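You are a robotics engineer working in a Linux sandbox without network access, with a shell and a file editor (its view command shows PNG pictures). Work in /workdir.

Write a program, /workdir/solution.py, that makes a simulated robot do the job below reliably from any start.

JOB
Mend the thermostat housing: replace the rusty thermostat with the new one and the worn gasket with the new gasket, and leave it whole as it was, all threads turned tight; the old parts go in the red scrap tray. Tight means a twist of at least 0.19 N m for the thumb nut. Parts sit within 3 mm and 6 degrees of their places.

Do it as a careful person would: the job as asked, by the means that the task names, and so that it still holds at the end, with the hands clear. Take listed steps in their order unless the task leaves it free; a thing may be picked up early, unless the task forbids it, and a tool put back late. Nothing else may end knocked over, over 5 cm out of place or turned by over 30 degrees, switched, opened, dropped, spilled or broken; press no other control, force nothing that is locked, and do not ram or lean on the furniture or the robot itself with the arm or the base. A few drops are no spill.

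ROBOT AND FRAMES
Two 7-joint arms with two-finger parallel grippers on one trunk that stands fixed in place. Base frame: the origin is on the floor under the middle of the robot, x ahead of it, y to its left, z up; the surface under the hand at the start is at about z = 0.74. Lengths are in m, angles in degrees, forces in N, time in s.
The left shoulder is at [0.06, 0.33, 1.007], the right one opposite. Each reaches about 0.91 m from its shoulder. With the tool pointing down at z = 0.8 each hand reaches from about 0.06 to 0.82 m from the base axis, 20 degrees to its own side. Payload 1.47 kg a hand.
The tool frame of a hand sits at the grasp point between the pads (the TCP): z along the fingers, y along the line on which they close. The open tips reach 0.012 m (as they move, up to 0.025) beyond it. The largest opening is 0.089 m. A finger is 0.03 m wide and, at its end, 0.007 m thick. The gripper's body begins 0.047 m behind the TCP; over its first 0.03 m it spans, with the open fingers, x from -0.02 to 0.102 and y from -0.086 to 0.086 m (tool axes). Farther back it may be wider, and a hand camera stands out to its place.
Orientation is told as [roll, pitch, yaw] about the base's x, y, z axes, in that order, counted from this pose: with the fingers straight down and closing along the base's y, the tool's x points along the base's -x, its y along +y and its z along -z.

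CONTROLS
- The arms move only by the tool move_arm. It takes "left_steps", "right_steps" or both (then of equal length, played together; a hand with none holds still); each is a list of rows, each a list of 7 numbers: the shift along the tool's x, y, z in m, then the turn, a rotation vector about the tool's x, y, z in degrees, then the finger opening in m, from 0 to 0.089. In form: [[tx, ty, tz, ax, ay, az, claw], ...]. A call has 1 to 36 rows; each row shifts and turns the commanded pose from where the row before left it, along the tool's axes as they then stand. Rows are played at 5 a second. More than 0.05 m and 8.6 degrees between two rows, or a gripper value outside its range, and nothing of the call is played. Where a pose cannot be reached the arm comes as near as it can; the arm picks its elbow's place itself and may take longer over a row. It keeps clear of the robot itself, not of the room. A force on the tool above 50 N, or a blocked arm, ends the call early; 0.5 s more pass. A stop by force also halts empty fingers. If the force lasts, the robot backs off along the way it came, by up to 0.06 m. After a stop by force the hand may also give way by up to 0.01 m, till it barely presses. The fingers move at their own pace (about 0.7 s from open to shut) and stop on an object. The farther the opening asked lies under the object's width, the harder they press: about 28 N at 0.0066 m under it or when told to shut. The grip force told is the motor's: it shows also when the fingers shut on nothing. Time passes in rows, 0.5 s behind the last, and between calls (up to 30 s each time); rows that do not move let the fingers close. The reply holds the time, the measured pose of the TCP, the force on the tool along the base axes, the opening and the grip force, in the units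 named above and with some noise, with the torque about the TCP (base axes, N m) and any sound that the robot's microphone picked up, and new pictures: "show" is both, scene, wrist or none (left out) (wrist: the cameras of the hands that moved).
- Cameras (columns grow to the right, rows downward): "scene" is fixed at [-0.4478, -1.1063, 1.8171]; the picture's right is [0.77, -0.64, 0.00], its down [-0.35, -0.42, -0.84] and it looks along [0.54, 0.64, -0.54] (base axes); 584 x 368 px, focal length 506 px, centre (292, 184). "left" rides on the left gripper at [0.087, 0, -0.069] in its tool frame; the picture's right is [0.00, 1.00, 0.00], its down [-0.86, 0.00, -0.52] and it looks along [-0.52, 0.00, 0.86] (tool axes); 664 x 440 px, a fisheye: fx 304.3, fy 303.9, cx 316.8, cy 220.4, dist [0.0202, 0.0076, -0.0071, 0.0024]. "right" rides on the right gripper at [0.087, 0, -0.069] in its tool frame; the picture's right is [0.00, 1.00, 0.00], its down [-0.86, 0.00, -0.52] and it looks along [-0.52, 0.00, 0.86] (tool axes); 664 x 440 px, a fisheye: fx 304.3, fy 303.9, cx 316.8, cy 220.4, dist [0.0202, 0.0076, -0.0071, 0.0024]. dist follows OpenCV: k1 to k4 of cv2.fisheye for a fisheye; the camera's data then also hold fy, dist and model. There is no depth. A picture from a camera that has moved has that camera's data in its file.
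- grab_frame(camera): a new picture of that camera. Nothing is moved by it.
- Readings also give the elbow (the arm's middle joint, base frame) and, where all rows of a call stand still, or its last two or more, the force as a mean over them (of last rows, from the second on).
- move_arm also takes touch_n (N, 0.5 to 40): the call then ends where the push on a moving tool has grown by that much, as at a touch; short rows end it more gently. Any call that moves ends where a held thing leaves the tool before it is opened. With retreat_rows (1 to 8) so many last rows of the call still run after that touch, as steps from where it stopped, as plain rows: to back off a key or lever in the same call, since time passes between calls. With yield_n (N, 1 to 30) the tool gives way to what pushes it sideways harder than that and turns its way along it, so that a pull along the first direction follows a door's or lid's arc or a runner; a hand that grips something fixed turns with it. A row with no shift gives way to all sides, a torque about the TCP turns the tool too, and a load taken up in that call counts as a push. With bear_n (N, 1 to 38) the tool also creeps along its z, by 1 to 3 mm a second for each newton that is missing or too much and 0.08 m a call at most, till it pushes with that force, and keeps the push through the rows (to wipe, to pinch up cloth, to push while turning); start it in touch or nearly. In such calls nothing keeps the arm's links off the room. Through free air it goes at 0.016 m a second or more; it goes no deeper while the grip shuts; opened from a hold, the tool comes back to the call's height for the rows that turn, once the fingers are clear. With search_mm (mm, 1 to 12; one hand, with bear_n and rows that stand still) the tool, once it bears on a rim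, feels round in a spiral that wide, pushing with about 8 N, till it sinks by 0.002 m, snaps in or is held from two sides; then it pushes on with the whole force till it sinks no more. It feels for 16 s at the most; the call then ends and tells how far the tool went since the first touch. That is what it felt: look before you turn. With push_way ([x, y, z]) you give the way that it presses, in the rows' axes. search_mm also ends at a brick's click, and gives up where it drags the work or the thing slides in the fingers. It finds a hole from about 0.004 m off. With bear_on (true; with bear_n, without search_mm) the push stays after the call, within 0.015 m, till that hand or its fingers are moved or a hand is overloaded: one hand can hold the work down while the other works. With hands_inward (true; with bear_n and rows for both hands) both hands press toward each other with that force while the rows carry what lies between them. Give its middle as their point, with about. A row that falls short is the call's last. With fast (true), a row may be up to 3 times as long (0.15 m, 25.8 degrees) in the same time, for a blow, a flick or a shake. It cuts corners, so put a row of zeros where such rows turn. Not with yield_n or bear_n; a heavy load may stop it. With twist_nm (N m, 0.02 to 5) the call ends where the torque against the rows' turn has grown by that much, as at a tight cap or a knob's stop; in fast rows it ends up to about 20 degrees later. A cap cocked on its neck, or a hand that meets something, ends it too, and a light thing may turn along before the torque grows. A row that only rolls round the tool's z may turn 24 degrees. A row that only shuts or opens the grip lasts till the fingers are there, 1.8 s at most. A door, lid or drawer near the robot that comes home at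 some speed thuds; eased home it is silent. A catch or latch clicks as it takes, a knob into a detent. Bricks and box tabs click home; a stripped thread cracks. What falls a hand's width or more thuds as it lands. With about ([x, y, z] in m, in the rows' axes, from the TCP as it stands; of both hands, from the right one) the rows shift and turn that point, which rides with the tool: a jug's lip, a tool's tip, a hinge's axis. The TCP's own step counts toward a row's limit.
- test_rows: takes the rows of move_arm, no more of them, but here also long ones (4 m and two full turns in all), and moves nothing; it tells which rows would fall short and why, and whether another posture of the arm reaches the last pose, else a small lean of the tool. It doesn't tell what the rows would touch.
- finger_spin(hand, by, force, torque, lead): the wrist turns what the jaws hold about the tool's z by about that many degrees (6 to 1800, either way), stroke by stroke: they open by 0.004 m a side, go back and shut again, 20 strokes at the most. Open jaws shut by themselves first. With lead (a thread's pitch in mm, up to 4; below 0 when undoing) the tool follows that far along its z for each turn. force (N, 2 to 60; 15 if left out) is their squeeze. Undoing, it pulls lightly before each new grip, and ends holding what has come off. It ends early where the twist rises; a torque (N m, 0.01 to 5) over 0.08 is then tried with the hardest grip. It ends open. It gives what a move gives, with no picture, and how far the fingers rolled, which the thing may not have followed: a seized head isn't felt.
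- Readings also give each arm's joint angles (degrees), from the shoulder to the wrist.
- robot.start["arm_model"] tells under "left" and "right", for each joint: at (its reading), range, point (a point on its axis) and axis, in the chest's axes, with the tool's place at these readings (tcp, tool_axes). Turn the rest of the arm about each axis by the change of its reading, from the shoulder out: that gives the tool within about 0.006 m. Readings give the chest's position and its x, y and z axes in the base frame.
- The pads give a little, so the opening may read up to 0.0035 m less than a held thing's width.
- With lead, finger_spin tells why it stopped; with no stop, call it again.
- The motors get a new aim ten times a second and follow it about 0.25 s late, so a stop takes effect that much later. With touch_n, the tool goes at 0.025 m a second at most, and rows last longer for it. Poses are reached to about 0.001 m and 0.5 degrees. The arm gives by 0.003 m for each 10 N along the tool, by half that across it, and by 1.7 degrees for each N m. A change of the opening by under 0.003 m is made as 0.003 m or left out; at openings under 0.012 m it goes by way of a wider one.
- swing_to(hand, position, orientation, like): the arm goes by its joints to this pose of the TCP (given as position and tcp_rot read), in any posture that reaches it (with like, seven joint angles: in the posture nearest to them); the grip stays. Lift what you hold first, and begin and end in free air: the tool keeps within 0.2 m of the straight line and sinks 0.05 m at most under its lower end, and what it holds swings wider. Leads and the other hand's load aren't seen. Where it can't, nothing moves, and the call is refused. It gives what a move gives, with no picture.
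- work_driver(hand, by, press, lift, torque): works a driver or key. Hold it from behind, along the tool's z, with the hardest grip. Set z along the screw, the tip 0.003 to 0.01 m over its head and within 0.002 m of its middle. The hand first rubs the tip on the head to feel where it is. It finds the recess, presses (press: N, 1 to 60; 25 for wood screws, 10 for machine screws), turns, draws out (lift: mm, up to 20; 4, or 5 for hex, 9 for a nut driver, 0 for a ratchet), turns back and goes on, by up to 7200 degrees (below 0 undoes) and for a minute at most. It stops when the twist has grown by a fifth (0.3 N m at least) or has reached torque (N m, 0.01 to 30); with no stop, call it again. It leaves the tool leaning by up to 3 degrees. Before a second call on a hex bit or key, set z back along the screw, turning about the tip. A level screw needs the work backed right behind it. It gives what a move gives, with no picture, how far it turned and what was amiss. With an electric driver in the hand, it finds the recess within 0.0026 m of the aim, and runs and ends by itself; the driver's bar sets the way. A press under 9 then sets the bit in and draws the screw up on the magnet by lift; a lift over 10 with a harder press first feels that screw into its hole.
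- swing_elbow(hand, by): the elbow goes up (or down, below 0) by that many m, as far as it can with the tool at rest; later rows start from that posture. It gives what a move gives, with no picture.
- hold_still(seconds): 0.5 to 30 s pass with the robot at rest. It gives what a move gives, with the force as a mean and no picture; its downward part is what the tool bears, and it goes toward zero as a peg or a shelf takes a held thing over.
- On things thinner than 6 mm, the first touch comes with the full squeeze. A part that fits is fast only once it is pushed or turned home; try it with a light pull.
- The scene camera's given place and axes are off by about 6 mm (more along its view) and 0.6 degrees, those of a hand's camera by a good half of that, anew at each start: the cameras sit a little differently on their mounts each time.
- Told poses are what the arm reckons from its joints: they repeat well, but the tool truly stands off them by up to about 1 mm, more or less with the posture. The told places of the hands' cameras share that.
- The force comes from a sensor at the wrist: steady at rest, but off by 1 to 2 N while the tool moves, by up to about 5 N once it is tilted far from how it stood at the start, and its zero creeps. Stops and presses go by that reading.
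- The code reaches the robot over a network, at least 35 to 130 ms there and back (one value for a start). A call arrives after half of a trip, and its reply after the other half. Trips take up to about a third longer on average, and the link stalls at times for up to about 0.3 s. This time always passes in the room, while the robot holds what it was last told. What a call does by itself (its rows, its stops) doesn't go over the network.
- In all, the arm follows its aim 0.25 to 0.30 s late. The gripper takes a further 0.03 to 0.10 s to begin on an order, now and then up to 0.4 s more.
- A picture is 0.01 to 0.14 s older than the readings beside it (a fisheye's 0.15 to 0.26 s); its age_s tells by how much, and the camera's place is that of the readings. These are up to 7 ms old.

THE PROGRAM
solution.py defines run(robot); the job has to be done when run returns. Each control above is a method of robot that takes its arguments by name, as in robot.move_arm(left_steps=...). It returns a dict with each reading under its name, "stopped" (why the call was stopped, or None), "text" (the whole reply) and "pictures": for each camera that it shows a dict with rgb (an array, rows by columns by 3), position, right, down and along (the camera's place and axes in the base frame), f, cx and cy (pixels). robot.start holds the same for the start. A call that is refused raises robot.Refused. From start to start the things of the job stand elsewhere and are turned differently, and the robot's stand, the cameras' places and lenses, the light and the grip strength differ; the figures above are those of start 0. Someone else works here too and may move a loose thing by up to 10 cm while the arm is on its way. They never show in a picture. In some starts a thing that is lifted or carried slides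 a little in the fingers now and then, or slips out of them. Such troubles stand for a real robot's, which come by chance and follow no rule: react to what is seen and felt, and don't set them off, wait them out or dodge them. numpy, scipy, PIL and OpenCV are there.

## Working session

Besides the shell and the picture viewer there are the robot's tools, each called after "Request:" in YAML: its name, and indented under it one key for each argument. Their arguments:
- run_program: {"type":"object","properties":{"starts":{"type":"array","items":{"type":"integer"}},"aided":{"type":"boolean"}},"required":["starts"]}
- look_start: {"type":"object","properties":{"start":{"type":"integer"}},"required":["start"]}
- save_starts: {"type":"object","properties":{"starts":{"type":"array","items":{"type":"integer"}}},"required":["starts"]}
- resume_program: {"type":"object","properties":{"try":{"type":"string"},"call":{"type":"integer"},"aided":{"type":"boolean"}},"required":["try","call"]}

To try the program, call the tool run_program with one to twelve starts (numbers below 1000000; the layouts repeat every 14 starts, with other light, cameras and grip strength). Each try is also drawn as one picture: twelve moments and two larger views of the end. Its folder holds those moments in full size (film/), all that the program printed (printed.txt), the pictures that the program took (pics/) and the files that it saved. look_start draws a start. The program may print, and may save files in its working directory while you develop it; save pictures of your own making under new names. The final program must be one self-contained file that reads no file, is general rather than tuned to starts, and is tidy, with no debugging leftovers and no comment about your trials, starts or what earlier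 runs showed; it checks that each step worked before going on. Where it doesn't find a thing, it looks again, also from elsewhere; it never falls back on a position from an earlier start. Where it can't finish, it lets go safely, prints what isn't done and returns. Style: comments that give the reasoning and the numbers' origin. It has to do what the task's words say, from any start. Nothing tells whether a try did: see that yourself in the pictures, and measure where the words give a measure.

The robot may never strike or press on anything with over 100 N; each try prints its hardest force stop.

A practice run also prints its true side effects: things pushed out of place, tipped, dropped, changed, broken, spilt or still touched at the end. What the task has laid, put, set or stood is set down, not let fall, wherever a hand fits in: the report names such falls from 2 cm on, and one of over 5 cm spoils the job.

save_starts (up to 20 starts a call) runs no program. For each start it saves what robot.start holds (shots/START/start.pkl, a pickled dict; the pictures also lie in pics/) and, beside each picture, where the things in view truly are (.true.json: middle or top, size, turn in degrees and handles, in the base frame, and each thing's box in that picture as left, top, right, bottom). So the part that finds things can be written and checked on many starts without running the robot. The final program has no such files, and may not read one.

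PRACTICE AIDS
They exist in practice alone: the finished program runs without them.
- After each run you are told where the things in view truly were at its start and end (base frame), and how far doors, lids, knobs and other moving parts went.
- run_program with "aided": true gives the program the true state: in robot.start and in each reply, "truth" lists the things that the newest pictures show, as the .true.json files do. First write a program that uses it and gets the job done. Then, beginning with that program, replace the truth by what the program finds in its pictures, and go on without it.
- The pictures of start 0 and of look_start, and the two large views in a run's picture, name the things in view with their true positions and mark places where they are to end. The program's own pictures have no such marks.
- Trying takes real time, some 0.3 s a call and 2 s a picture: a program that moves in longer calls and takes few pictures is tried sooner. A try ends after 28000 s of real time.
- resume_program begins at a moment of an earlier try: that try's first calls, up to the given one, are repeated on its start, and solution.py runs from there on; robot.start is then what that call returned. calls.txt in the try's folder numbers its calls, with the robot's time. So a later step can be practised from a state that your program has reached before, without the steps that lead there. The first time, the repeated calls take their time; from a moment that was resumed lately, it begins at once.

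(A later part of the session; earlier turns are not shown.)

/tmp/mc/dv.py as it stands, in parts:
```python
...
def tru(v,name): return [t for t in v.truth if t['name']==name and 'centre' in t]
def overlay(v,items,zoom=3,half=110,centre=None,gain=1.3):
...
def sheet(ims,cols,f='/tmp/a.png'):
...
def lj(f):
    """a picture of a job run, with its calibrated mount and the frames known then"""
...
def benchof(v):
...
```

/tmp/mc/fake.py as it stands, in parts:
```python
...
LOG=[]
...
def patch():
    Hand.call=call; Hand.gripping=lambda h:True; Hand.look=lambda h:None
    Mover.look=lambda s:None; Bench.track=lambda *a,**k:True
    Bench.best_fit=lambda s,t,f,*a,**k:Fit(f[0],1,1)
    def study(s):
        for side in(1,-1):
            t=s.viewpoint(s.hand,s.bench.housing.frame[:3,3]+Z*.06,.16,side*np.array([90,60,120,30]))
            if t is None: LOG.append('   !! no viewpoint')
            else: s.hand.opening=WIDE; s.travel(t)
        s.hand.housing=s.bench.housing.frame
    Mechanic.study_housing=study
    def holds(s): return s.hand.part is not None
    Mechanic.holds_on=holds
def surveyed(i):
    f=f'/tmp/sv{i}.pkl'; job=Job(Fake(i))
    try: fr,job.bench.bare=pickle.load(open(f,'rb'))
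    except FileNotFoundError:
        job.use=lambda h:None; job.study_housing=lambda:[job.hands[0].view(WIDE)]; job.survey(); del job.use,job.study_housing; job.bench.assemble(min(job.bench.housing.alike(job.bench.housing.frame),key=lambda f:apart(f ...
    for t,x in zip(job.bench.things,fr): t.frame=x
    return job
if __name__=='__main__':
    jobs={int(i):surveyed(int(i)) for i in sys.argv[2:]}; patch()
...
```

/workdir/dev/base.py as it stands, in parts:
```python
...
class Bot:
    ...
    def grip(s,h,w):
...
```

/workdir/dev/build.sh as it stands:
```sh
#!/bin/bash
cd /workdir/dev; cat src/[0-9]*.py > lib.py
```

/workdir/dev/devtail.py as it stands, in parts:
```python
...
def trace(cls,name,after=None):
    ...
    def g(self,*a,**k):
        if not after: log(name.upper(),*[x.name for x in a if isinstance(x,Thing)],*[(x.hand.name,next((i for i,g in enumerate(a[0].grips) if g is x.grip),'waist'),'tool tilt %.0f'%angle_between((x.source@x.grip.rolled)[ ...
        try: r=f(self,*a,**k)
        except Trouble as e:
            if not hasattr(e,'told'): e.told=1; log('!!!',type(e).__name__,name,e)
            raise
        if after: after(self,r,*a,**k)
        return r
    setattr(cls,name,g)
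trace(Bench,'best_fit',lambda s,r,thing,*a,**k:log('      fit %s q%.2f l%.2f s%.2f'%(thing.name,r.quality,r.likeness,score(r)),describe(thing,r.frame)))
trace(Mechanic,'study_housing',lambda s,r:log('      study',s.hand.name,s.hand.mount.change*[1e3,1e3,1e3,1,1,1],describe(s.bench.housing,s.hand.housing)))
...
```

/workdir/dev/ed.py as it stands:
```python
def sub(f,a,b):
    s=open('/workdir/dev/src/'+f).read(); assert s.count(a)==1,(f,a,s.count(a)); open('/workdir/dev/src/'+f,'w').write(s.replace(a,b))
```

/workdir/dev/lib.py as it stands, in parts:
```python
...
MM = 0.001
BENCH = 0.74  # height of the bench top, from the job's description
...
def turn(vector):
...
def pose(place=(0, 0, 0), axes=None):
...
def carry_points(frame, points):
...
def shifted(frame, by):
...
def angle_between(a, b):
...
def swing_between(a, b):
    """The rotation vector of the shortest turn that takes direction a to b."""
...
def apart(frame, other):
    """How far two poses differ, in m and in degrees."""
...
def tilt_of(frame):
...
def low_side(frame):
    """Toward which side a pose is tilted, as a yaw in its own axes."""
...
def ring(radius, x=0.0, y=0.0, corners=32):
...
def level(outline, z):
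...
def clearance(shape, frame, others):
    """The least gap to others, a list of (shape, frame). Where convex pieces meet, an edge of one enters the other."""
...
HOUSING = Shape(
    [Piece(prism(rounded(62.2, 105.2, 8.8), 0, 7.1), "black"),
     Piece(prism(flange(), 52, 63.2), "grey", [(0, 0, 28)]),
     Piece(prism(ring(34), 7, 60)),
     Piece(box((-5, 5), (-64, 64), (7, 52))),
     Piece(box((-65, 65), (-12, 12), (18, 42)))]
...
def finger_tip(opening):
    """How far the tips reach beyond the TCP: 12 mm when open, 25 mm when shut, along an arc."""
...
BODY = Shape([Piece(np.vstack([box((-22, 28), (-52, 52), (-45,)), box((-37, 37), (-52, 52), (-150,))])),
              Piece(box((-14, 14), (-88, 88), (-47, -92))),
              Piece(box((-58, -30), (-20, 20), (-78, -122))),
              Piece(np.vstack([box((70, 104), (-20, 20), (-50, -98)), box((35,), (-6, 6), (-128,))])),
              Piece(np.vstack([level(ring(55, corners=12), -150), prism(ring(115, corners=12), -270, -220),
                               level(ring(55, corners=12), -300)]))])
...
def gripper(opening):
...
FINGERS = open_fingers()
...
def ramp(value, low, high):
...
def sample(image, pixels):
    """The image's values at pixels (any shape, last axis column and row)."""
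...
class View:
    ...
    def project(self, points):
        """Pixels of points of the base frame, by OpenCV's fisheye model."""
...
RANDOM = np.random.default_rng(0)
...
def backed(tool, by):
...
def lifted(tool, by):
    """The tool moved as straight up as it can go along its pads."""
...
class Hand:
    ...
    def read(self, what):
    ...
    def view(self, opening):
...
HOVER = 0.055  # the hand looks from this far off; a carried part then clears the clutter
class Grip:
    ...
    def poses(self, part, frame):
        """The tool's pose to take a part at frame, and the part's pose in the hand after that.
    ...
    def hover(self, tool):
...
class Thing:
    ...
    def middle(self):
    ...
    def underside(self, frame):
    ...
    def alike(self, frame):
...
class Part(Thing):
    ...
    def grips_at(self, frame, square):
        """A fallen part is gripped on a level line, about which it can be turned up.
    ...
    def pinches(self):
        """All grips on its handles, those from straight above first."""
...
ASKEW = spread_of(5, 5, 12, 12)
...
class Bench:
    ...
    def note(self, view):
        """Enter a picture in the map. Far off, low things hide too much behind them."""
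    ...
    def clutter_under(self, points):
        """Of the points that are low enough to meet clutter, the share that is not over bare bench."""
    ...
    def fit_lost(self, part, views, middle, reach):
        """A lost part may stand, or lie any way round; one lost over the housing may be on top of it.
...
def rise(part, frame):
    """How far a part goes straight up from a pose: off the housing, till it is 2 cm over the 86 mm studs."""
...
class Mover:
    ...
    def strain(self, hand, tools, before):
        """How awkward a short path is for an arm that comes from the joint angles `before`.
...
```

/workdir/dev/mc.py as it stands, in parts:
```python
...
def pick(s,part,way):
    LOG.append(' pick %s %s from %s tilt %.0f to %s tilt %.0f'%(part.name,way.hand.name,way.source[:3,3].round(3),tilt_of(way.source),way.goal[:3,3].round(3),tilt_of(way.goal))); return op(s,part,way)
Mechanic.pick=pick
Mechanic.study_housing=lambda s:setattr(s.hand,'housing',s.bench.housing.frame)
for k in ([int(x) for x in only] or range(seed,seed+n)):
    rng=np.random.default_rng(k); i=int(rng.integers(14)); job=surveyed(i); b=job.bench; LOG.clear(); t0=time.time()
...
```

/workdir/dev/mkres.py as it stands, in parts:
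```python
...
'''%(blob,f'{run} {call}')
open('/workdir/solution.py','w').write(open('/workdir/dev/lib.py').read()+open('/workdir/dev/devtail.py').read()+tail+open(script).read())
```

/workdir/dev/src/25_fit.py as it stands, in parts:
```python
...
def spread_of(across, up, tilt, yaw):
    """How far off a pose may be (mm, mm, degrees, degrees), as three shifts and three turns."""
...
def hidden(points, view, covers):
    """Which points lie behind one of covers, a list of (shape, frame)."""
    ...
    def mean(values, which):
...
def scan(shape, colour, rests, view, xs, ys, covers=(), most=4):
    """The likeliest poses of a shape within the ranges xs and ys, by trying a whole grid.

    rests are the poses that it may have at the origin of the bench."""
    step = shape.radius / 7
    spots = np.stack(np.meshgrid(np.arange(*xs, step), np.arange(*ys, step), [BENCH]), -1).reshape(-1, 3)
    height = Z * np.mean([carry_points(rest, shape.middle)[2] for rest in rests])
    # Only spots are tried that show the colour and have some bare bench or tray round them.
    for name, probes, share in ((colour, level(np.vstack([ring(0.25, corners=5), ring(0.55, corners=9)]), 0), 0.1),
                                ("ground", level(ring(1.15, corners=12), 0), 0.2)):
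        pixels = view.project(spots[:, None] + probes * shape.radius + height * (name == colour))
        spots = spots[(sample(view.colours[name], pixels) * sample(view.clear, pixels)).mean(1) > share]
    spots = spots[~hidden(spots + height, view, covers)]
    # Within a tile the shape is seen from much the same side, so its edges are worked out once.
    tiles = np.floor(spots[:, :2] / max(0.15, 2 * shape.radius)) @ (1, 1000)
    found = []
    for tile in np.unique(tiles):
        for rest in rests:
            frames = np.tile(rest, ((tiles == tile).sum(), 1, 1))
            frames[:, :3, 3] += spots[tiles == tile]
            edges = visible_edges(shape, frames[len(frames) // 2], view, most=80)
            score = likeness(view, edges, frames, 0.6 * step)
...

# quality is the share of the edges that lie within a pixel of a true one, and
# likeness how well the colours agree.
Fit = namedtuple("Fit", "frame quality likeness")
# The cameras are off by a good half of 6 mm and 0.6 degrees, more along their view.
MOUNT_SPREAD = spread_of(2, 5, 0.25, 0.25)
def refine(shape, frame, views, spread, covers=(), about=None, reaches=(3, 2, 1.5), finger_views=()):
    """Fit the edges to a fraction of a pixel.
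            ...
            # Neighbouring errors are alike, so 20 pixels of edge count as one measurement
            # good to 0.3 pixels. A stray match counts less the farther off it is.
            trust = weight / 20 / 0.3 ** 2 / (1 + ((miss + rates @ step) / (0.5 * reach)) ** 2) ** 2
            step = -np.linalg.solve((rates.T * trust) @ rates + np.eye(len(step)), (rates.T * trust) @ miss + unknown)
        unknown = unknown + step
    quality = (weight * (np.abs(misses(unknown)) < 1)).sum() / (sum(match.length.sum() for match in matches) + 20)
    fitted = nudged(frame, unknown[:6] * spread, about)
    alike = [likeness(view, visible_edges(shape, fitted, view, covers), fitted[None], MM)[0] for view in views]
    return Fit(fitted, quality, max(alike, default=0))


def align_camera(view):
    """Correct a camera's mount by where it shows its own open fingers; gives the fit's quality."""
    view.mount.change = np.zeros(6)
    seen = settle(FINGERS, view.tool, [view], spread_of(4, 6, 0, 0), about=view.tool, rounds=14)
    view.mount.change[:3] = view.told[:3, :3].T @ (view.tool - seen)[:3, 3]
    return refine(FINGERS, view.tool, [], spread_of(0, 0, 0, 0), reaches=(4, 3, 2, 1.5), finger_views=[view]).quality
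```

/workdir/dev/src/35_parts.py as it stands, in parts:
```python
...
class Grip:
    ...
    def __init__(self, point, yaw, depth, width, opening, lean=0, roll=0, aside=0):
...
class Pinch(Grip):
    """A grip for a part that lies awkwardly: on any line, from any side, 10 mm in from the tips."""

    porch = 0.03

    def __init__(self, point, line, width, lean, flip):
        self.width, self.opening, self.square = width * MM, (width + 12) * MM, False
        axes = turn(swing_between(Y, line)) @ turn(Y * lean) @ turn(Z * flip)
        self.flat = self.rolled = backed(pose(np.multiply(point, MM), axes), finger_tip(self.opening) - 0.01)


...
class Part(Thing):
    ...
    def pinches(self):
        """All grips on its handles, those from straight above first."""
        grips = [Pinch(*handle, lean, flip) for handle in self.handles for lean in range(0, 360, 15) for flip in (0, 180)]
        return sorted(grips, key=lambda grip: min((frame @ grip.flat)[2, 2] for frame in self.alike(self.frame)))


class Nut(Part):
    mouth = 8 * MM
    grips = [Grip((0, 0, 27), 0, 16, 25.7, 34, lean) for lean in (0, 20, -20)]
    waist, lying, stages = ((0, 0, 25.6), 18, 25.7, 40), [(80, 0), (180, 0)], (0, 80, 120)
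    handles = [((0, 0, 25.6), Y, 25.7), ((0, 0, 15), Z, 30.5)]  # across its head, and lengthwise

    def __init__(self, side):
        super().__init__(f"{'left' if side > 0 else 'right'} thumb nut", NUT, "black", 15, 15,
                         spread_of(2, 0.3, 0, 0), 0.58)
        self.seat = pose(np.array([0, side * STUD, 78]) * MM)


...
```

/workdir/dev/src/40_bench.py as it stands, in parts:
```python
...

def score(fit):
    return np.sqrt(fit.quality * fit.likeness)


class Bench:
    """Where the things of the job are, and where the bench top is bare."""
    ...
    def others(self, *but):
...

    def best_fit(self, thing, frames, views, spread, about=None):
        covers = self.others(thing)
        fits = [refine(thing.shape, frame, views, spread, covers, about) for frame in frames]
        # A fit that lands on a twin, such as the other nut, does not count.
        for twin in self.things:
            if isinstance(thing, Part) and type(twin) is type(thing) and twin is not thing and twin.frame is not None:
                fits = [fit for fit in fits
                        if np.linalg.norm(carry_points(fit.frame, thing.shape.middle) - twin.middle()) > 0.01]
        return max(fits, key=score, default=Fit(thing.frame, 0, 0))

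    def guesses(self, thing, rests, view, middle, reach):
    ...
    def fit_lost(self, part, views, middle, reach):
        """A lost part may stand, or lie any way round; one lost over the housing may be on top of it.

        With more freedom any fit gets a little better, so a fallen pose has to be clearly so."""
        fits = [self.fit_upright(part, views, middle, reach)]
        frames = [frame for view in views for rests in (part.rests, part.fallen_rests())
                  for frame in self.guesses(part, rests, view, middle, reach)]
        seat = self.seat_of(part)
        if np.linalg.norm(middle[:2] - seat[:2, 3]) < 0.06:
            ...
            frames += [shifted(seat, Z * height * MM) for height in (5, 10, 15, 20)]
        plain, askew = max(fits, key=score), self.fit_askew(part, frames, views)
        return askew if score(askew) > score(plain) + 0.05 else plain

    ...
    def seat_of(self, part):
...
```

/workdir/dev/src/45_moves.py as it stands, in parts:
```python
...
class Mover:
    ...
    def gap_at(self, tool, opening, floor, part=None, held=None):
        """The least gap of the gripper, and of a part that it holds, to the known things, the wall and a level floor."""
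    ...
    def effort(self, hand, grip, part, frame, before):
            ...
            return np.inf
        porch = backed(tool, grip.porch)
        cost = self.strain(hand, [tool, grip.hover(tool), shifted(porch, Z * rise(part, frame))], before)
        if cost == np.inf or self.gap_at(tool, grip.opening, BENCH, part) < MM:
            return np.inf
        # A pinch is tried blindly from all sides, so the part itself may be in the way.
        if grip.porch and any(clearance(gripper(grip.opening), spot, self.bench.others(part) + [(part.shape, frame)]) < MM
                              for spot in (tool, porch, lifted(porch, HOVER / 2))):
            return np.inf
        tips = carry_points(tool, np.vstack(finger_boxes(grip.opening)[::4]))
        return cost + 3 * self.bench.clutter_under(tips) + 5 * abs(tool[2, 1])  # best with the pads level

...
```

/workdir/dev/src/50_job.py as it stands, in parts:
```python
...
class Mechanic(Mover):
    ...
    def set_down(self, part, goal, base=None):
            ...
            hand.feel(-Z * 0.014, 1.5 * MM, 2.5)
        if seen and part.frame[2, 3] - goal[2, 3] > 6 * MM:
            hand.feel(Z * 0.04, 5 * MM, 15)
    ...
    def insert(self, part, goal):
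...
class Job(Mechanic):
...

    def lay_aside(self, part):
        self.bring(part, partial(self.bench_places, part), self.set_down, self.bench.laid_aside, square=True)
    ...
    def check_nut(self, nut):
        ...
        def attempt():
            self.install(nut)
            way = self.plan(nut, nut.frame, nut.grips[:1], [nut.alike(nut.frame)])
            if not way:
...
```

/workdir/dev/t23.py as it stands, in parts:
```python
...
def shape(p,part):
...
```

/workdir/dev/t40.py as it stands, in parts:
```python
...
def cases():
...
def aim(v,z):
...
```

```bash
cd /workdir/dev; cat > /tmp/p.py <<'E'
import sys,re; sys.path.insert(0,'/workdir/dev')
from ed import sub
sub('50_job.py','''nut.grips[:1], [nut''','''nut.grips_at(nut.frame, True), [nut''')
sub('25_fit.py','''# quality is the share of the edges that lie within a pixel of a true one, and
# likeness how well the colours agree.
Fit = namedtuple("Fit", "frame quality likeness")
''','''# The score (0 to 1) is the geometric mean of the likeness and of the share of the
# edges that lie within a pixel of a true one.
Fit = namedtuple("Fit", "frame score")
''')
sub('25_fit.py','''    return Fit(fitted, quality, max(alike, default=0))''','''    return Fit(fitted, np.sqrt(quality * max(alike, default=0)))''')
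sub('25_fit.py','''open fingers; gives the fit's quality."""''','''open fingers."""''')
sub('25_fit.py','''    return refine(FINGERS, view.tool, [], spread_of(0, 0, 0, 0), reaches=(4, 3, 2, 1.5), finger_views=[view]).quality''','''    refine(FINGERS, view.tool, [], spread_of(0, 0, 0, 0), reaches=(4, 3, 2, 1.5), finger_views=[view])''')
sub('40_bench.py','''def score(fit):
    return np.sqrt(fit.quality * fit.likeness)


''','')
for f in('40_bench.py','50_job.py'):
    s=open('src/'+f).read(); s=re.sub(r'score\((\w+)\)',r'\1.score',s); open('src/'+f,'w').write(s)
sub('40_bench.py','''        covers = self.others(thing)
        fits = [refine(thing.shape, frame, views, spread, covers, about) for frame in frames]
        # A fit that lands on a twin, such as the other nut, does not count.
        for twin in self.things:
            if isinstance(thing, Part) and type(twin) is type(thing) and twin is not thing and twin.frame is not None:
                fits = [fit for fit in fits
                        if np.linalg.norm(carry_points(fit.frame, thing.shape.middle) - twin.middle()) > 0.01]
        return max(fits, key=score, default=Fit(thing.frame, 0, 0))
''','''        """The best of the fits from frames. A part that is held is fitted `about` the pads."""
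        fits = [refine(thing.shape, frame, views, spread, self.others(thing), about) for frame in frames]
        if thing in self.parts and about is None:
            fits = [Fit(frame, score - self.doubt(thing, frame)) for frame, score in fits]
        return max(fits, key=lambda fit: fit.score, default=Fit(thing.frame, 0))
''')
sub('40_bench.py','''    def best_fit(self''','''    def doubt(self, part, frame):
        """What comes off a fit's score where a part could not well lie.

        It cannot be where its twin is (the other nut, say), nor sunk in the bench or the
        housing. Afloat it may still rest on some clutter, so that counts for little."""
        twins = [twin for twin in self.parts if type(twin) is type(part) and twin is not part and twin.frame is not None]
        if any(np.linalg.norm(carry_points(frame, part.shape.middle) - twin.middle()) < 0.01 for twin in twins):
            return 1
        housing = [] if self.housing.frame is None else [(HOUSING, self.housing.frame)]
        if housing and apart(frame, self.seat_of(part))[0] < 0.03:
            return 0  # the shapes do not tell a bore from solid metal
        sunk, afloat = (min(part.underside(frame) - BENCH, clearance(part.shape, frame, things))
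                        for things in (housing, self.others(part)))
        return 0.4 * ramp(-sunk, 3 * MM, 10 * MM) + 0.08 * ramp(afloat, 3 * MM, 7 * MM)

    def best_fit(self''')
sub('40_bench.py','''max(fits, key=score), self.fit_askew''','''max(fits, key=lambda fit: fit.score), self.fit_askew''')
sub('25_fit.py','''    # Only spots are tried that show the colour and have some bare bench or tray round them.
    for name, probes, share in ((colour, level(np.vstack([ring(0.25, corners=5), ring(0.55, corners=9)]), 0), 0.1),
                                ("ground", level(ring(1.15, corners=12), 0), 0.2)):
        pixels = view.project(spots[:, None] + probes * shape.radius + height * (name == colour))
        spots = spots[(sample(view.colours[name], pixels) * sample(view.clear, pixels)).mean(1) > share]
    spots = spots[~hidden(spots + height, view, covers)]
''','''
    def share(name, middles, probes):
        pixels = view.project(middles[:, None] + level(probes, 0) * shape.radius)
        return (sample(view.colours[name], pixels) * sample(view.clear, pixels)).mean(1)

    # Only spots are tried that show the colour and have some bench or tray round them,
    # or lie on something low, such as the housing's base.
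    spots = spots[share(colour, spots + height, np.vstack([ring(0.25, corners=5), ring(0.55, corners=9)])) > 0.1]
    spots = spots[(share("ground", spots, ring(1.15, corners=12)) > 0.2) | hidden(spots, view, covers)]
    spots = spots[~hidden(spots + height, view, covers)]
''')
s=open('devtail.py').read(); s=s.replace("'      fit %s q%.2f l%.2f s%.2f'%(thing.name,r.quality,r.likeness,score(r))","'      fit %s s%.2f'%(thing.name,r.score)"); s=s.replace("if g is x.grip),'waist')","if g is x.grip),'pinch %.0f'%(x.grip.width*1e3) if x.grip.porch else 'waist')"); open('devtail.py','w').write(s)
s=open('t40.py').read(); open('t40.py','w').write(s.replace('score(fit)','fit.score'))
s=open('fake.py').read(); open('fake.py','w').write(s.replace('Fit(f[0],1,1)','Fit(f[0],1)').replace("    return job\n","    b=job.bench; b.wall=b.cells[0,(b.bare>0.7).sum(0)>=5,1].max()\n    return job\n"))
E
python3 /tmp/p.py && ./build.sh; python3 t40.py 0 1 029_start3/ 029_start6/ 029_start11/; ls ../runs/029_start3/*.pkl | tr '\n' ' '; sed -n '71,123p' ../runs/029_start3/log.txt | grep "show\|fit" | cut -c1-130
```

```text
029_start11/137l     water outlet      F s0.44 e 0.9 a   0     | N s0.46 e 0.8 a   0     20s
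029_start3/061l      left thumb nut    F s0.57 e 1.3 a  -1     | N s0.30 e77.8 a-158 BAD | F s0.62 e103.1 a  10 BAD | F s0.41 e306.5 a   0 BAD 24s
029_start6/156l      worn gasket       F s0.58 e 1.1 a   0     | F s0.57 e 1.2 a   0     17s
029_start6/178l      worn gasket       F s0.68 e 0.6 a  -1     | N s0.61 e 8.0 a-160 BAD 14s
029_start6/202l      worn gasket       F s0.68 e 1.2 a  -3     | N s0.63 e 0.9 a  -2     13s
029_start6/243l      worn gasket       F s0.69 e 0.4 a  -2     | N s0.66 e 0.3 a  -2     14s
../runs/029_start3/003l.pkl ../runs/029_start3/005l.pkl ../runs/029_start3/009l.pkl ../runs/029_start3/061l.pkl ../runs/029_start3/063l.pkl ../runs/029_start3/066l.pkl ../runs/029_start3/070l.pkl ../runs/029_start3/073l.pkl ../runs/029_start3/075l.pkl ../runs/029_start3/077l.pkl ../runs/029_start3/080l.pkl ../runs/029_start3/083l.pkl ../runs/029_start3/085l.pkl ../runs/029_start3/088l.pkl ../runs/029_start3/091l.pkl    61  135.1 l 1r d[0. 0. 0.] a[0. 0. 0.] show=wrist -> [484.1  56.2 960. ] rot[ 0.1  0.2 57.3] w88.8 F[-0.2  0.  -0.2] m-0.0 T-0.
   63  140.4 l 1r d[0. 0. 0.] a[0. 0. 0.] show=wrist -> [484.3  56.3 960. ] rot[  -0.1    0.  -122.7] w88.8 F[-0.2  0.1 -0.1] m-0.
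      fit left thumb nut q0.20 l0.44 s0.29 [491.8 -50.7 755.2] yaw -0.0 tilt 0.0 | truth-est [30.2 74.7  8.8] yaw 57 tilt 180
      fit left thumb nut q0.62 l0.73 s0.67 [590.5  63.2 734.3] yaw -14.1 tilt 31.1 | truth-est [-68.5 -39.2  29.7] yaw 57 tilt 180
   66  152.9 l 1r d[0. 0. 0.] a[0. 0. 0.] show=wrist -> [590.   63.  834.5] rot[ 0.   0.1 33.6] w88.8 F[-0.3  0.   0.2] m0.1 T-0.0
   70  161.2 l 1r d[0. 0. 0.] a[0. 0. 0.] show=wrist -> [590.8  63.2 834.5] rot[   0.1    0.  -116.9] w88.8 F[-0.2 -0.1 -0.1] m0.0
      fit left thumb nut q0.18 l0.22 s0.20 [601.   69.3 755.2] yaw 0.0 tilt 0.0 | truth-est [-79.  -45.3   8.8] yaw 57 tilt 180
      fit left thumb nut q0.09 l0.07 s0.08 [545.3  24.9 833.1] yaw -9.2 tilt 0.1 | truth-est [-23.3  -0.9 -69.1] yaw 57 tilt 180
      fit left thumb nut q0.40 l0.58 s0.48 [593.7  60.3 732. ] yaw 4.3 tilt 15.1 | truth-est [-71.7 -36.3  32. ] yaw 57 tilt 180
   73  172.7 l 1r d[0. 0. 0.] a[0. 0. 0.] show=wrist -> [420.4  -0.1 960.3] rot[ 0.  -0.1 47.6] w88.8 F[-0.2  0.  -0.1] m-0.0 T0.0
   75  177.9 l 1r d[0. 0. 0.] a[0. 0. 0.] show=wrist -> [419.9  -0.4 960.1] rot[   0.    -0.2 -132.6] w88.8 F[-0.2 -0.2  0.1] m0.0
      fit left thumb nut q0.31 l0.33 s0.32 [218.1 -14.1 755.2] yaw 0.0 tilt 0.0 | truth-est [303.9  38.1   8.8] yaw 57 tilt 180
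      fit left thumb nut q0.40 l0.61 s0.49 [617.3 -96.1 759.3] yaw -16.4 tilt 11.0 | truth-est [-72.3  12.1  74.7] yaw 0 tilt 0
   77  190.7 l 1r d[0. 0. 0.] a[0. 0. 0.] show=wrist -> [584.3 -70.8 955.1] rot[-12.    0.   52.6] w88.8 F[-0.1 -0.1  0. ] m0.1 T-
   80  198.2 l 1r d[0. 0. 0.] a[0. 0. 0.] show=wrist -> [592.6 -76.8 906.1] rot[  6.  -10.5 -68.1] w88.8 F[0.  0.  0.1] m0.0 T-0.0
      fit left thumb nut q0.43 l0.23 s0.32 [ 655.8 -107.8  755.3] yaw 0.0 tilt 0.0 | truth-est [-110.8   23.8   78.7] yaw 0 tilt 0
      fit left thumb nut q0.55 l0.27 s0.39 [ 648.4 -101.8  751.7] yaw -5.1 tilt 8.4 | truth-est [-103.4   17.8   82.3] yaw 0 tilt 
   83  208.5 l 1r d[0. 0. 0.] a[0. 0. 0.] show=wrist -> [659.9  -0.3 960.5] rot[ 0.   0.2 61.1] w88.8 F[-0.2  0.  -0.1] m-0.1 T-0.
   85  213.8 l 1r d[0. 0. 0.] a[0. 0. 0.] show=wrist -> [659.8   0.1 960.2] rot[   0.    -0.1 -119.1] w88.8 F[ 0.  -0.2 -0.1] m-0.
      fit left thumb nut q0.24 l0.36 s0.30 [595.7  51.2 755.2] yaw -0.0 tilt 0.0 | truth-est [-73.7 -27.2   8.8] yaw 57 tilt 180
      fit left thumb nut q0.49 l0.63 s0.55 [592.7  59.2 736.1] yaw 31.3 tilt 30.9 | truth-est [-70.7 -35.2  27.9] yaw 57 tilt 180
   88  225.5 l 1r d[0. 0. 0.] a[0. 0. 0.] show=wrist -> [592.5  58.9 885.7] rot[-0.2 -0.1 63. ] w88.8 F[-0.2 -0.1  0. ] m0.1 T-0.0
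   91  232.2 l 1r d[0. 0. 0.] a[0. 0. 0.] show=wrist -> [592.8  59.  836. ] rot[   0.1    0.  -117. ] w88.8 F[-0.2 -0.1  0.1] m0.0
      fit left thumb nut q0.18 l0.30 s0.24 [588.2  52.7 755.2] yaw 0.0 tilt 0.0 | truth-est [-66.2 -28.7   8.8] yaw 57 tilt 180
      fit left thumb nut q0.11 l0.07 s0.09 [544.9  24.9 833.1] yaw -2.9 tilt 0.1 | truth-est [-22.9  -0.9 -69.1] yaw 57 tilt 180
      fit left thumb nut q0.59 l0.82 s0.70 [590.6  53.6 736.2] yaw -102.5 tilt 94.3 | truth-est [-68.6 -29.6  27.8] yaw 57 tilt 18
```

```bash
cd /workdir/dev; cat > t42.py <<'E'
from t40 import *
ims=[]
for pr,name,far in ((['029_start3/073l','029_start3/075l'],'left thumb nut',1),(['029_start3/061l','029_start3/063l'],'left thumb nut',1),(['029_start6/182l','029_start6/184l'],'worn gasket',0)):
    vs=[lj(p) for p in pr]; b=benchof(vs[0]); part=b.by[name]; part.frame=None
    fit=b.fit_lost(part,vs,aim(vs[0],BENCH+0.02*(not far)),0.22 if far else 0.04)
    print(fit.score,carry_points(fit.frame,part.shape.middle),tilt_of(fit.frame),b.doubt(part,fit.frame),part.underside(fit.frame),clearance(part.shape,fit.frame,b.others(part)))
    ims+=[overlay(v,[(part.shape,fit.frame)],zoom=3 if far else 2,half=70 if far else 105) for v in vs]
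sheet(ims,4)
E
ls ../runs/029_start6/18*.pkl; python3 t42.py
```

```text
../runs/029_start6/180l.pkl
../runs/029_start6/182l.pkl
../runs/029_start6/184l.pkl
../runs/029_start6/187l.pkl
0.5665413786393927 [0.524 0.024 0.763] 175.09809312077982 0.0 0.7467359404879983 -0.00015551173226579194
0.5487999175208113 [0.525 0.025 0.763] 171.7233162221571 0.0 0.7457996185541999 -0.0010853441061081433
0.6168139465156031 [0.704 0.284 0.758] 9.644317660805337 0.0 0.7411357938421536 -0.00026166710310537855
```

View /tmp/a.png

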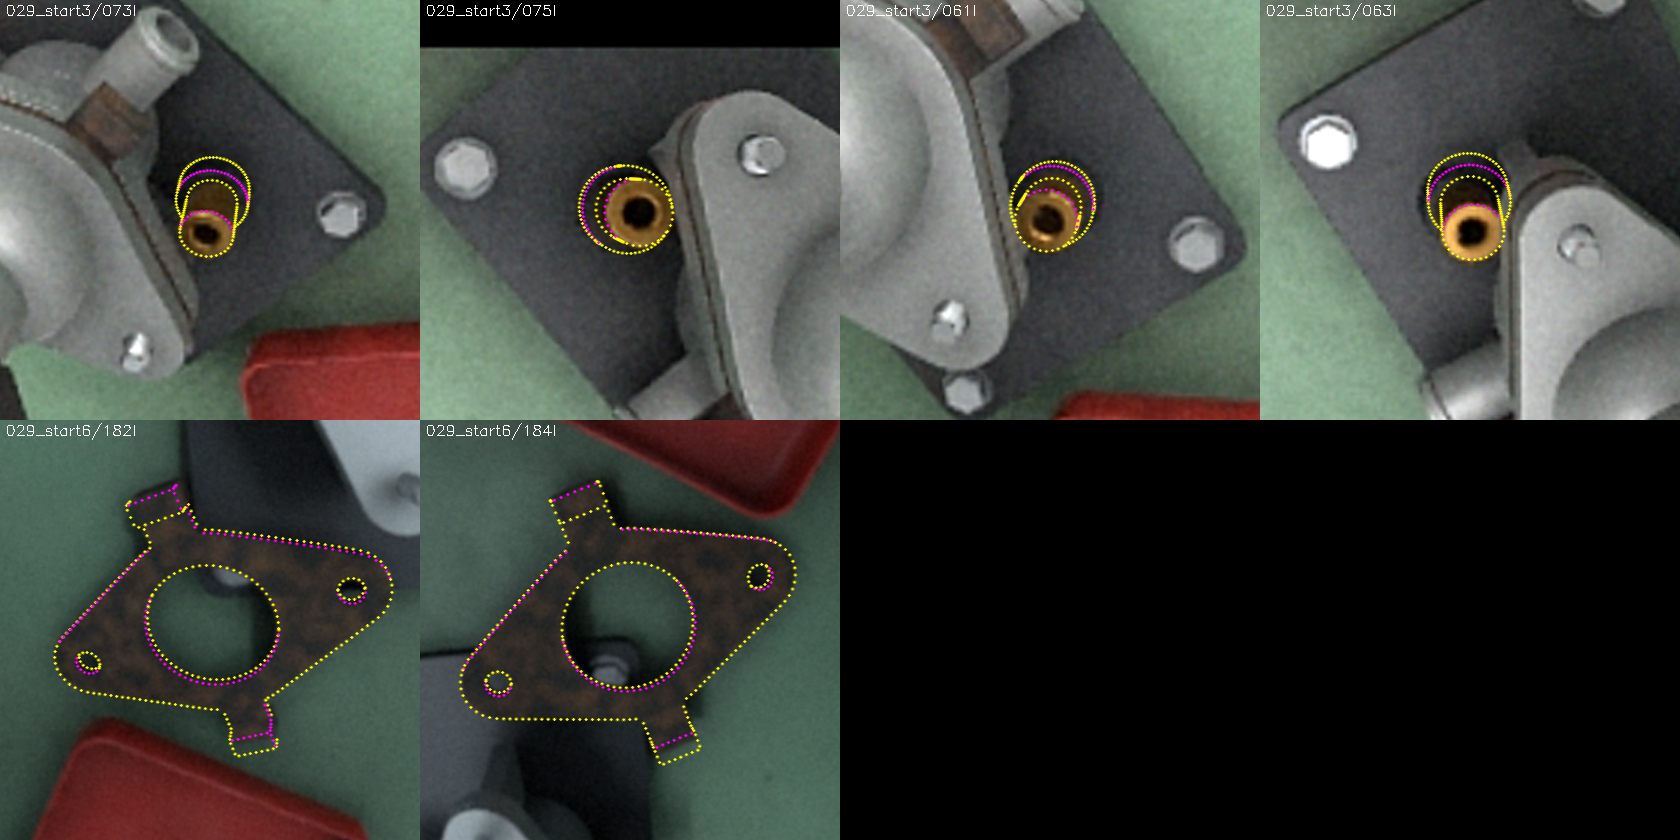

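```bash
cd /workdir/dev; cat > t42.py <<'E'
from t40 import *
ims=[]
vs=[lj(p) for p in ['029_start3/073l','029_start3/075l']]; b=benchof(vs[0]); part=b.by['left thumb nut']; part.frame=None
for k in range(8):
    fit=b.fit_lost(part,vs,aim(vs[0],BENCH),0.22); c=carry_points(fit.frame,part.shape.middle)
    print(fit.score,c,tilt_of(fit.frame),b.doubt(part,fit.frame),part.underside(fit.frame),clearance(part.shape,fit.frame,b.others(part)))
    if abs(c[1]-0.024)>0.01 and len(ims)<8: ims+=[overlay(v,[(part.shape,fit.frame)],zoom=3,half=70) for v in vs]
if ims: sheet(ims,4)
# flipped gaskets
for name,pairs in cases():
    if 'gasket' in name:
        vs=[lj(p) for p in pairs[-1]]; b=benchof(vs[0]); part=b.by[name]; part.frame=None
        t=[t for v in vs for t in tru(v,name)][0]
        f=b.fit_lost(part,vs,np.array(t['centre']),0.04).frame
        g=f@pose(Z*3.6*MM,turn(Y*180))
        r=[b.best_fit(part,[x],vs,ASKEW/4) for x in (f,g)]
        print(pairs[-1][0],name,'true tilt',t['tilt'],[(round(tilt_of(x.frame)),round(x.score,2),round(b.doubt(part,x.frame),2)) for x in r],flush=True)
E
python3 t42.py
```

```text
0.5665413786393927 [0.524 0.024 0.763] 175.09809312077982 0.0 0.7467359404879983 -0.00015551173226579194
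0.5594000365339722 [0.524 0.024 0.763] 174.91065418735081 0.0 0.746643420200553 -0.00024673514026192327
0.555026115924485 [0.524 0.024 0.763] 174.91995427033183 0.0 0.746635017789995 -0.0002563853673013799
0.5528993017620647 [0.524 0.024 0.763] 174.62791671771168 0.0 0.7465403970430303 -0.00034970415108776486
0.5700536096984972 [0.523 0.024 0.764] 177.20663531921258 0.0 0.7477819132409683 0.0008886755201434251
0.5587146674181245 [0.524 0.024 0.763] 174.48495561768323 0.0 0.746556041619415 -0.0003336221964172544
0.5585412075083419 [0.523 0.024 0.764] 177.07640548107 0.0 0.7477467958207303 0.0008541496753061272
0.5736519886050047 [0.524 0.024 0.763] 174.58360860305558 0.0 0.7465245581106779 -0.00036518094016080825
024_start200/158l worn gasket true tilt 0 [(1, np.float64(0.5), 0), (179, np.float64(0.49), 0)]
024_start200/187l worn gasket true tilt 0 [(179, np.float64(0.57), np.float64(0.0)), (1, np.float64(0.52), np.float64(0.06))]
024_start207/239r new gasket true tilt 12 [(13, np.float64(0.87), np.float64(0.0)), (166, np.float64(0.56), np.float64(0.3))]
026_start224/163l worn gasket true tilt 0 [(1, np.float64(0.59), 0), (178, np.float64(0.58), 0)]
028_start0/312r new gasket true tilt 0 [(0, np.float64(0.89), np.float64(0.0)), (180, np.float64(0.64), np.float64(0.25))]
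029_start12/208l worn gasket true tilt 8 [(7, np.float64(0.73), np.float64(0.0)), (173, np.float64(0.73), np.float64(0.0))]
029_start12/230l worn gasket true tilt 0 [(0, np.float64(0.74), np.float64(0.02)), (180, np.float64(0.68), np.float64(0.05))]
029_start12/316r new gasket true tilt 13 [(13, np.float64(0.86), np.float64(0.0)), (167, np.float64(0.55), np.float64(0.26))]
029_start12/353l new gasket true tilt 0 [(0, np.float64(0.93), np.float64(0.0)), (179, np.float64(0.56), np.float64(0.33))]
029_start2/168l worn gasket true tilt 37 [(35, np.float64(0.63), np.float64(0.0)), (146, np.float64(0.47), np.float64(0.14))]
029_start4/165l worn gasket true tilt 0 [(0, np.float64(0.57), 0), (179, np.float64(0.54), 0)]
029_start4/314r new gasket true tilt 27 [(27, np.float64(0.9), np.float64(0.0)), (153, np.float64(0.67), np.float64(0.21))]
029_start5/228l worn gasket true tilt 5 [(6, np.float64(0.65), np.float64(0.0)), (173, np.float64(0.28), np.float64(0.35))]
029_start5/252l worn gasket true tilt 5 [(5, np.float64(0.62), np.float64(0.0)), (174, np.float64(0.29), np.float64(0.34))]
029_start6/160l worn gasket true tilt 0 [(0, np.float64(0.58), 0), (180, np.float64(0.55), 0)]
029_start6/182l worn gasket true tilt 170 [(10, np.float64(0.6), np.float64(0.0)), (170, np.float64(0.65), np.float64(0.0))]
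029_start6/206l worn gasket true tilt 180 [(178, np.float64(0.61), np.float64(0.0)), (2, np.float64(0.56), np.float64(0.0))]
029_start6/247l worn gasket true tilt 180 [(178, np.float64(0.67), np.float64(0.0)), (2, np.float64(0.5), np.float64(0.07))]
029_start7/340l new gasket true tilt 0 [(3, np.float64(0.83), np.float64(0.0)), (177, np.float64(0.5), np.float64(0.32))]
029_start7/362l new gasket true tilt 10 [(13, np.float64(0.75), np.float64(0.0)), (167, np.float64(0.44), np.float64(0.29))]
029_start8/167l worn gasket true tilt 0 [(0, np.float64(0.6), 0), (179, np.float64(0.58), 0)]
```

```bash
cd /workdir/dev; python3 - <<'E'
from ed import sub
sub('50_job.py','''goal[2, 3] > 6 * MM:''','''goal[2, 3] > 0.01:''')
E
./build.sh; cat > t43.py <<'E'
from t40 import *
from fake import *
import io,contextlib
C={1:('water outlet','install'),2:('worn gasket','scrap'),3:('left thumb nut','lay_aside'),9:('water outlet','lay_aside'),10:('water outlet','lay_aside')}
jobs={}
for i in map(int,sys.argv[1:]):
    name,act=C[i]; pairs=[p for n,p in cases() if p[0][0].startswith(f'029_start{i}/')][-1]
    job=surveyed(i); b=job.bench; vs=[lj(p) for p in pairs[0 if i==3 else -1]]
    for t in b.things: t.frame=vs[0].frames[t.name]
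    part=next(t for t in b.things if t.name==name)
    for pr in pairs:
        for p in pr: b.note(lj(p))
    part.frame=b.fit_lost(part,vs,np.array(min([t for v in vs for t in tru(v,'thumb nut' if 'nut' in name else name)],key=lambda t:t['centre'][2])['centre']),0.04).frame
    jobs[i]=job,part,act
exec(open('mc.py').read().split('patch()')[0].split('\n')[-1]); src=open('mc.py').read(); rng=np.random.default_rng(0)
exec(src[src.index('patch()'):src.index('for k in (')])
for i,(job,part,act) in jobs.items():
    LOG.clear(); t0=time.time()
    try: getattr(job,act)(part); r='ok'
    except Exception as e: r='FAIL '+(repr(e) if isinstance(e,Trouble) else traceback.format_exc())
    print(i,r,'%.0fs'%(time.time()-t0)); print('\n'.join(l for l in LOG if 'swing' not in l),flush=True)
E
python3 - <<'E'
s=open('mc.py').read()
s=s.replace("LOG.append(' pick %s %s from","LOG.append('  grip w%.0f porch %.2f lean %.0f -> %.0f'%(way.grip.width*1e3,way.grip.porch,angle_between((way.source@way.grip.rolled)[:3,2],-Z),angle_between((way.goal@way.grip.rolled)[:3,2],-Z))); LOG.append(' pick %s %s from")
open('mc.py','w').write(s)
E
(OMP_NUM_THREADS=1 timeout 550 python3 t43.py 1 2 3 > /tmp/b0.txt 2>&1 &) ; OMP_NUM_THREADS=1 timeout 550 python3 t43.py 10 9; cat /tmp/b0.txt
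```

```text
10 ok 3s
  grip w34 porch 0.03 lean 30 -> 30
 pick water outlet left from [0.902 0.109 0.779] tilt 116 to [0.558 0.143 0.778] tilt 117
  grip w34 porch 0.00 lean 36 -> 67
 pick water outlet left from [0.558 0.143 0.778] tilt 117 to [0.529 0.129 0.753] tilt 20
9 ok 1s
  grip w34 porch 0.00 lean 39 -> 65
 pick water outlet left from [0.488 0.103 0.779] tilt 115 to [ 0.424 -0.061  0.753] tilt 20
```

```bash
sleep 45; cat /tmp/b0.txt; pgrep -fa t43
```

```text
1 ok 4s
  grip w34 porch 0.03 lean 5 -> 6
 pick water outlet left from [ 0.443 -0.086  0.776] tilt 115 to [0.39  0.063 0.779] tilt 117
  grip w34 porch 0.00 lean 36 -> 67
 pick water outlet left from [0.39  0.063 0.778] tilt 117 to [0.391 0.026 0.753] tilt 20
  grip w34 porch 0.00 lean 20 -> 0
 pick water outlet left from [0.392 0.026 0.753] tilt 20 to [ 0.595 -0.03   0.807] tilt 0
2 FAIL Trouble('the worn gasket is out of reach') 0s

3 FAIL Trouble('the left thumb nut is out of reach') 18s
```

```bash
cd /workdir/dev; python3 - <<'E'
s=open('t43.py').read()
s=s[:s.index("exec(open(")]+'''
import collections
for i,(job,part,act) in jobs.items():
    b=job.bench; print(i,part.middle(),tilt_of(part.frame),low_side(part.frame),'clear',clearance(part.shape,part.frame,b.others(part)))
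    R=[]
    for grip in part.pinches():
        for frame in part.alike(part.frame):
            if (frame@grip.rolled)[2,2]>-0.15: continue
            tool=grip.poses(part,frame)[0]; body=carry_points(tool,BODY.wire); porch=backed(tool,grip.porch)
            if body[:,2].min()<BENCH+0.008: continue
            g=[clearance(gripper(grip.opening),spot,b.others(part))*1e3 for spot in (tool,porch,lifted(porch,HOVER/2))]
            gs=[clearance(gripper(grip.opening),spot,[(part.shape,frame)])*1e3 for spot in (tool,porch,lifted(porch,HOVER/2))]
            st=[job.strain(h,[tool,grip.hover(tool),shifted(porch,Z*rise(part,frame))],h.read('joint angles')) for h in job.hands]
            R.append((min(g+gs),'w%.0f lean %.0f z%s'%(grip.width*1e3,angle_between(tool[:3,2],-Z),tool[:3,2].round(2)),np.round(g,1),np.round(gs,1),np.round(st,1),'clut %.2f'%b.clutter_under(body),'floor %.1f'%(1e3*(carry_points(tool,gripper(grip.opening).points)[:,2].min()-BENCH))))
    for r in sorted(R,key=lambda r:-r[0])[:14]: print('%.1f'%r[0],*r[1:])
'''
open('t44.py','w').write(s)
E
python3 t44.py 2 3
```

```text
2 [0.689 0.097 0.777] 37.181907000661894 31.139706852307096 clear -0.0011692281838542734
-1.7 w18 lean 37 z[-0.52 -0.31 -0.8 ] [-1.7 -1.7 17.4] [-0.9 21.4 30. ] [inf inf] clut 1.00 floor -4.8
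-1.8 w18 lean 18 z[-0.02 -0.32 -0.95] [-1.8  5.8 27. ] [ 0.5 14.  30. ] [1.2 inf] clut 0.00 floor 0.7
-1.8 w18 lean 18 z[-0.02 -0.32 -0.95] [-1.8  5.8 27. ] [ 0.5 14.  30. ] [2.5 inf] clut 0.00 floor 0.7
-2.8 w18 lean 25 z[-0.28 -0.33 -0.9 ] [-2.8  2.4 24. ] [-0.  17.6 30. ] [inf inf] clut 0.00 floor -2.5
-2.8 w18 lean 25 z[-0.28 -0.33 -0.9 ] [-2.8  2.4 24. ] [-0.  17.6 30. ] [inf inf] clut 0.00 floor -2.5
-3.8 w18 lean 22 z[ 0.24 -0.28 -0.93] [-3.8  2.6 22.8] [ 0.5  8.9 25.7] [0.7 inf] clut 0.00 floor -1.3
-3.8 w18 lean 32 z[ 0.48 -0.23 -0.85] [-3.8  0.3 19.8] [-0.2  5.3 21.8] [inf inf] clut 0.00 floor -4.0
-4.2 w18 lean 18 z[-0.02 -0.32 -0.95] [-4.2  7.  27.2] [ 0.5 11.1 30. ] [1.5 inf] clut 0.00 floor 46.4
-4.2 w18 lean 18 z[-0.02 -0.32 -0.95] [-4.2  7.  27.2] [ 0.5 11.1 30. ] [0.7 inf] clut 0.00 floor 46.4
-4.6 w18 lean 25 z[-0.28 -0.33 -0.9 ] [-4.6  7.3 25.3] [-0.1 12.5 30. ] [ 1. inf] clut 0.00 floor 43.2
-4.6 w18 lean 25 z[-0.28 -0.33 -0.9 ] [-4.6  7.3 25.3] [-0.1 12.5 30. ] [2.3 inf] clut 0.00 floor 43.2
-4.8 w18 lean 45 z[ 0.69 -0.17 -0.71] [-4.8  7.3 21.1] [ 5.3 12.1 28.7] [inf 0.4] clut 0.00 floor 36.5
-4.8 w18 lean 45 z[ 0.69 -0.17 -0.71] [-4.8  7.3 21.1] [ 5.3 12.1 28.7] [inf 1.1] clut 0.00 floor 40.0
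-5.0 w18 lean 59 z[ 0.85 -0.09 -0.52] [-5.   7.1 20.3] [ 5.2 15.9 30. ] [3.2 1.2] clut 0.00 floor 39.5
3 [0.525 0.025 0.763] 170.85454505286606 -90.39220279156253 clear -0.0012730597163416787
-4.1 w26 lean 35 z[ 0.48 -0.32 -0.82] [-4.1  0.3 -1.5] [ 6.   9.8 19.6] [inf 0.5] clut 0.00 floor 0.3
-4.1 w26 lean 35 z[ 0.48 -0.32 -0.82] [-4.1  0.3 -1.5] [ 6.   9.8 19.6] [inf 0.5] clut 0.00 floor 0.3
-4.4 w26 lean 63 z[ 0.5  -0.73 -0.46] [-4.4  2.9  4.7] [ 6.  10.  16.3] [2.4 1.6] clut 0.02 floor -1.3
-4.4 w26 lean 63 z[ 0.5  -0.73 -0.46] [-4.4  2.9  4.7] [ 6.  10.  16.3] [2.4 1.6] clut 0.02 floor -1.3
-4.7 w26 lean 48 z[ 0.46 -0.58 -0.67] [-4.7  2.  -0.7] [ 6.   9.8 19.4] [2.1 1.5] clut 0.00 floor -1.2
-4.7 w26 lean 48 z[ 0.46 -0.58 -0.67] [-4.7  2.  -0.7] [ 6.   9.8 19.4] [2.1 1.5] clut 0.00 floor -1.2
-4.8 w26 lean 58 z[ 0.08 -0.84 -0.53] [-4.8 -1.  -3.9] [ 6.  10.  18.5] [1.4 inf] clut 0.46 floor -1.4
-4.8 w26 lean 58 z[ 0.08 -0.84 -0.53] [-4.8 -1.  -3.9] [ 6.  10.  18.5] [1.4 inf] clut 0.46 floor -1.4
-4.9 w26 lean 46 z[ 0.29 -0.65 -0.7 ] [-4.9 -2.2 -2.8] [ 6.1  9.8 19.8] [1.2 1.7] clut 0.00 floor -1.2
-4.9 w26 lean 46 z[ 0.29 -0.65 -0.7 ] [-4.9 -2.2 -2.8] [ 6.   9.8 19.8] [1.2 1.7] clut 0.00 floor -1.2
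-4.9 w26 lean 56 z[-0.14 -0.81 -0.56] [-4.9 -4.5 -4. ] [ 6.  10.2 19.6] [0.9 inf] clut 0.55 floor -1.0
-4.9 w26 lean 56 z[-0.14 -0.81 -0.56] [-4.9 -4.5 -4. ] [ 6.  10.2 19.6] [0.9 inf] clut 0.55 floor -1.0
-5.0 w26 lean 50 z[ 0.6  -0.47 -0.64] [-5.   4.6  3.8] [ 6.   9.8 18.3] [inf 1.4] clut 0.00 floor -0.9
-5.0 w26 lean 50 z[ 0.6  -0.47 -0.64] [-5.   4.6  3.8] [ 6.   9.8 18.3] [inf 1.4] clut 0.00 floor -0.9
```

```bash
cd /workdir/dev; python3 - <<'E'
from ed import sub
sub('35_parts.py','''    """A grip for a part that lies awkwardly: on any line, from any side, 10 mm in from the tips."""
''','''    """A random grip on a handle: from any side, with any spot of the pads' first centimetre."""
''')
sub('35_parts.py','''    def __init__(self, point, line, width, lean, flip):
        self.width, self.opening, self.square = width * MM, (width + 12) * MM, False
        axes = turn(swing_between(Y, line)) @ turn(Y * lean) @ turn(Z * flip)
        self.flat = self.rolled = backed(pose(np.multiply(point, MM), axes), finger_tip(self.opening) - 0.01)
''','''    def __init__(self, point, line, width):
        self.width, self.opening, self.square = width * MM, (width + 10) * MM, False
        axes = turn(swing_between(Y, line)) @ turn(Y * RANDOM.uniform(0, 360)) @ turn(Z * RANDOM.choice((0, 180)))
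        spot = (RANDOM.uniform(-9, 9), 0, finger_tip(self.opening) / MM - RANDOM.uniform(5, 11))
        self.flat = self.rolled = pose((point - axes @ spot) * MM, axes)
''')
sub('35_parts.py','''        """All grips on its handles, those from straight above first."""
        grips = [Pinch(*handle, lean, flip) for handle in self.handles for lean in range(0, 360, 15) for flip in (0, 180)]
''','''        """Some 3000 ways to get at it where it lies awkwardly, those from straight above first."""
        grips = [Pinch(*handle) for handle in self.handles for _ in range(3000 // len(self.handles) // len(self.turns))]
''')
sub('35_parts.py','''handles = [((0, 0, 25.6), Y, 25.7), ((0, 0, 15), Z, 30.5)]  # across its head, and lengthwise''','''handles = [((0, 0, 25.6), Y, 25.7), ((0, 0, 4), Y, 18), ((0, 0, 15), Z, 30.5)]  # its head, its sleeve, its ends''')
sub('45_moves.py','''        porch = backed(tool, grip.porch)
        cost = self.strain(hand, [tool, grip.hover(tool), shifted(porch, Z * rise(part, frame))], before)
        if cost == np.inf or self.gap_at(tool, grip.opening, BENCH, part) < MM:
            return np.inf
        # A pinch is tried blindly from all sides, so the part itself may be in the way.
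        if grip.porch and any(clearance(gripper(grip.opening), spot, self.bench.others(part) + [(part.shape, frame)]) < MM
                              for spot in (tool, porch, lifted(porch, HOVER / 2))):
            return np.inf
''','''        # A pinch comes from any side, so the part itself may be in its way.
        porch, things = backed(tool, grip.porch), [(part.shape, frame)] + self.bench.others(part)
        if grip.porch and any(clearance(gripper(grip.opening), spot, things) < MM
                              for spot in (tool, porch, lifted(porch, HOVER / 2))):
            return np.inf
        cost = self.strain(hand, [tool, grip.hover(tool), shifted(porch, Z * rise(part, frame))], before)
        if cost == np.inf or self.gap_at(tool, grip.opening, BENCH, part) < MM:
            return np.inf
''')
E
./build.sh; (OMP_NUM_THREADS=1 timeout 550 python3 t43.py 2 1 10 > /tmp/b0.txt 2>&1 &) ; OMP_NUM_THREADS=1 timeout 550 python3 t43.py 3; sleep 40; cat /tmp/b0.txt
```

```text
3 ok 33s
  grip w18 porch 0.03 lean 54 -> 45
 pick left thumb nut left from [0.522 0.024 0.778] tilt 171 to [0.41 0.09 0.77] tilt 180
  grip w26 porch 0.00 lean 20 -> 40
 pick left thumb nut left from [0.41 0.09 0.77] tilt 180 to [0.401 0.081 0.766] tilt 120
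  grip w26 porch 0.00 lean 20 -> 60
 pick left thumb nut left from [0.399 0.079 0.749] tilt 80 to [0.41 0.09 0.74] tilt 0
2 FAIL Trouble('the worn gasket is out of reach') 4s

1 ok 4s
  grip w34 porch 0.03 lean 5 -> 5
 pick water outlet left from [ 0.443 -0.086  0.775] tilt 115 to [0.39  0.063 0.779] tilt 117
  grip w34 porch 0.00 lean 36 -> 67
 pick water outlet left from [0.39  0.063 0.778] tilt 117 to [0.391 0.026 0.753] tilt 20
  grip w34 porch 0.00 lean 20 -> 0
 pick water outlet left from [0.392 0.026 0.753] tilt 20 to [ 0.595 -0.03   0.807] tilt 0
10 ok 9s
  grip w34 porch 0.03 lean 20 -> 21
 pick water outlet left from [0.902 0.109 0.779] tilt 116 to [0.543 0.082 0.778] tilt 117
  grip w34 porch 0.00 lean 36 -> 67
 pick water outlet right from [0.543 0.082 0.778] tilt 117 to [0.526 0.109 0.753] tilt 20
```

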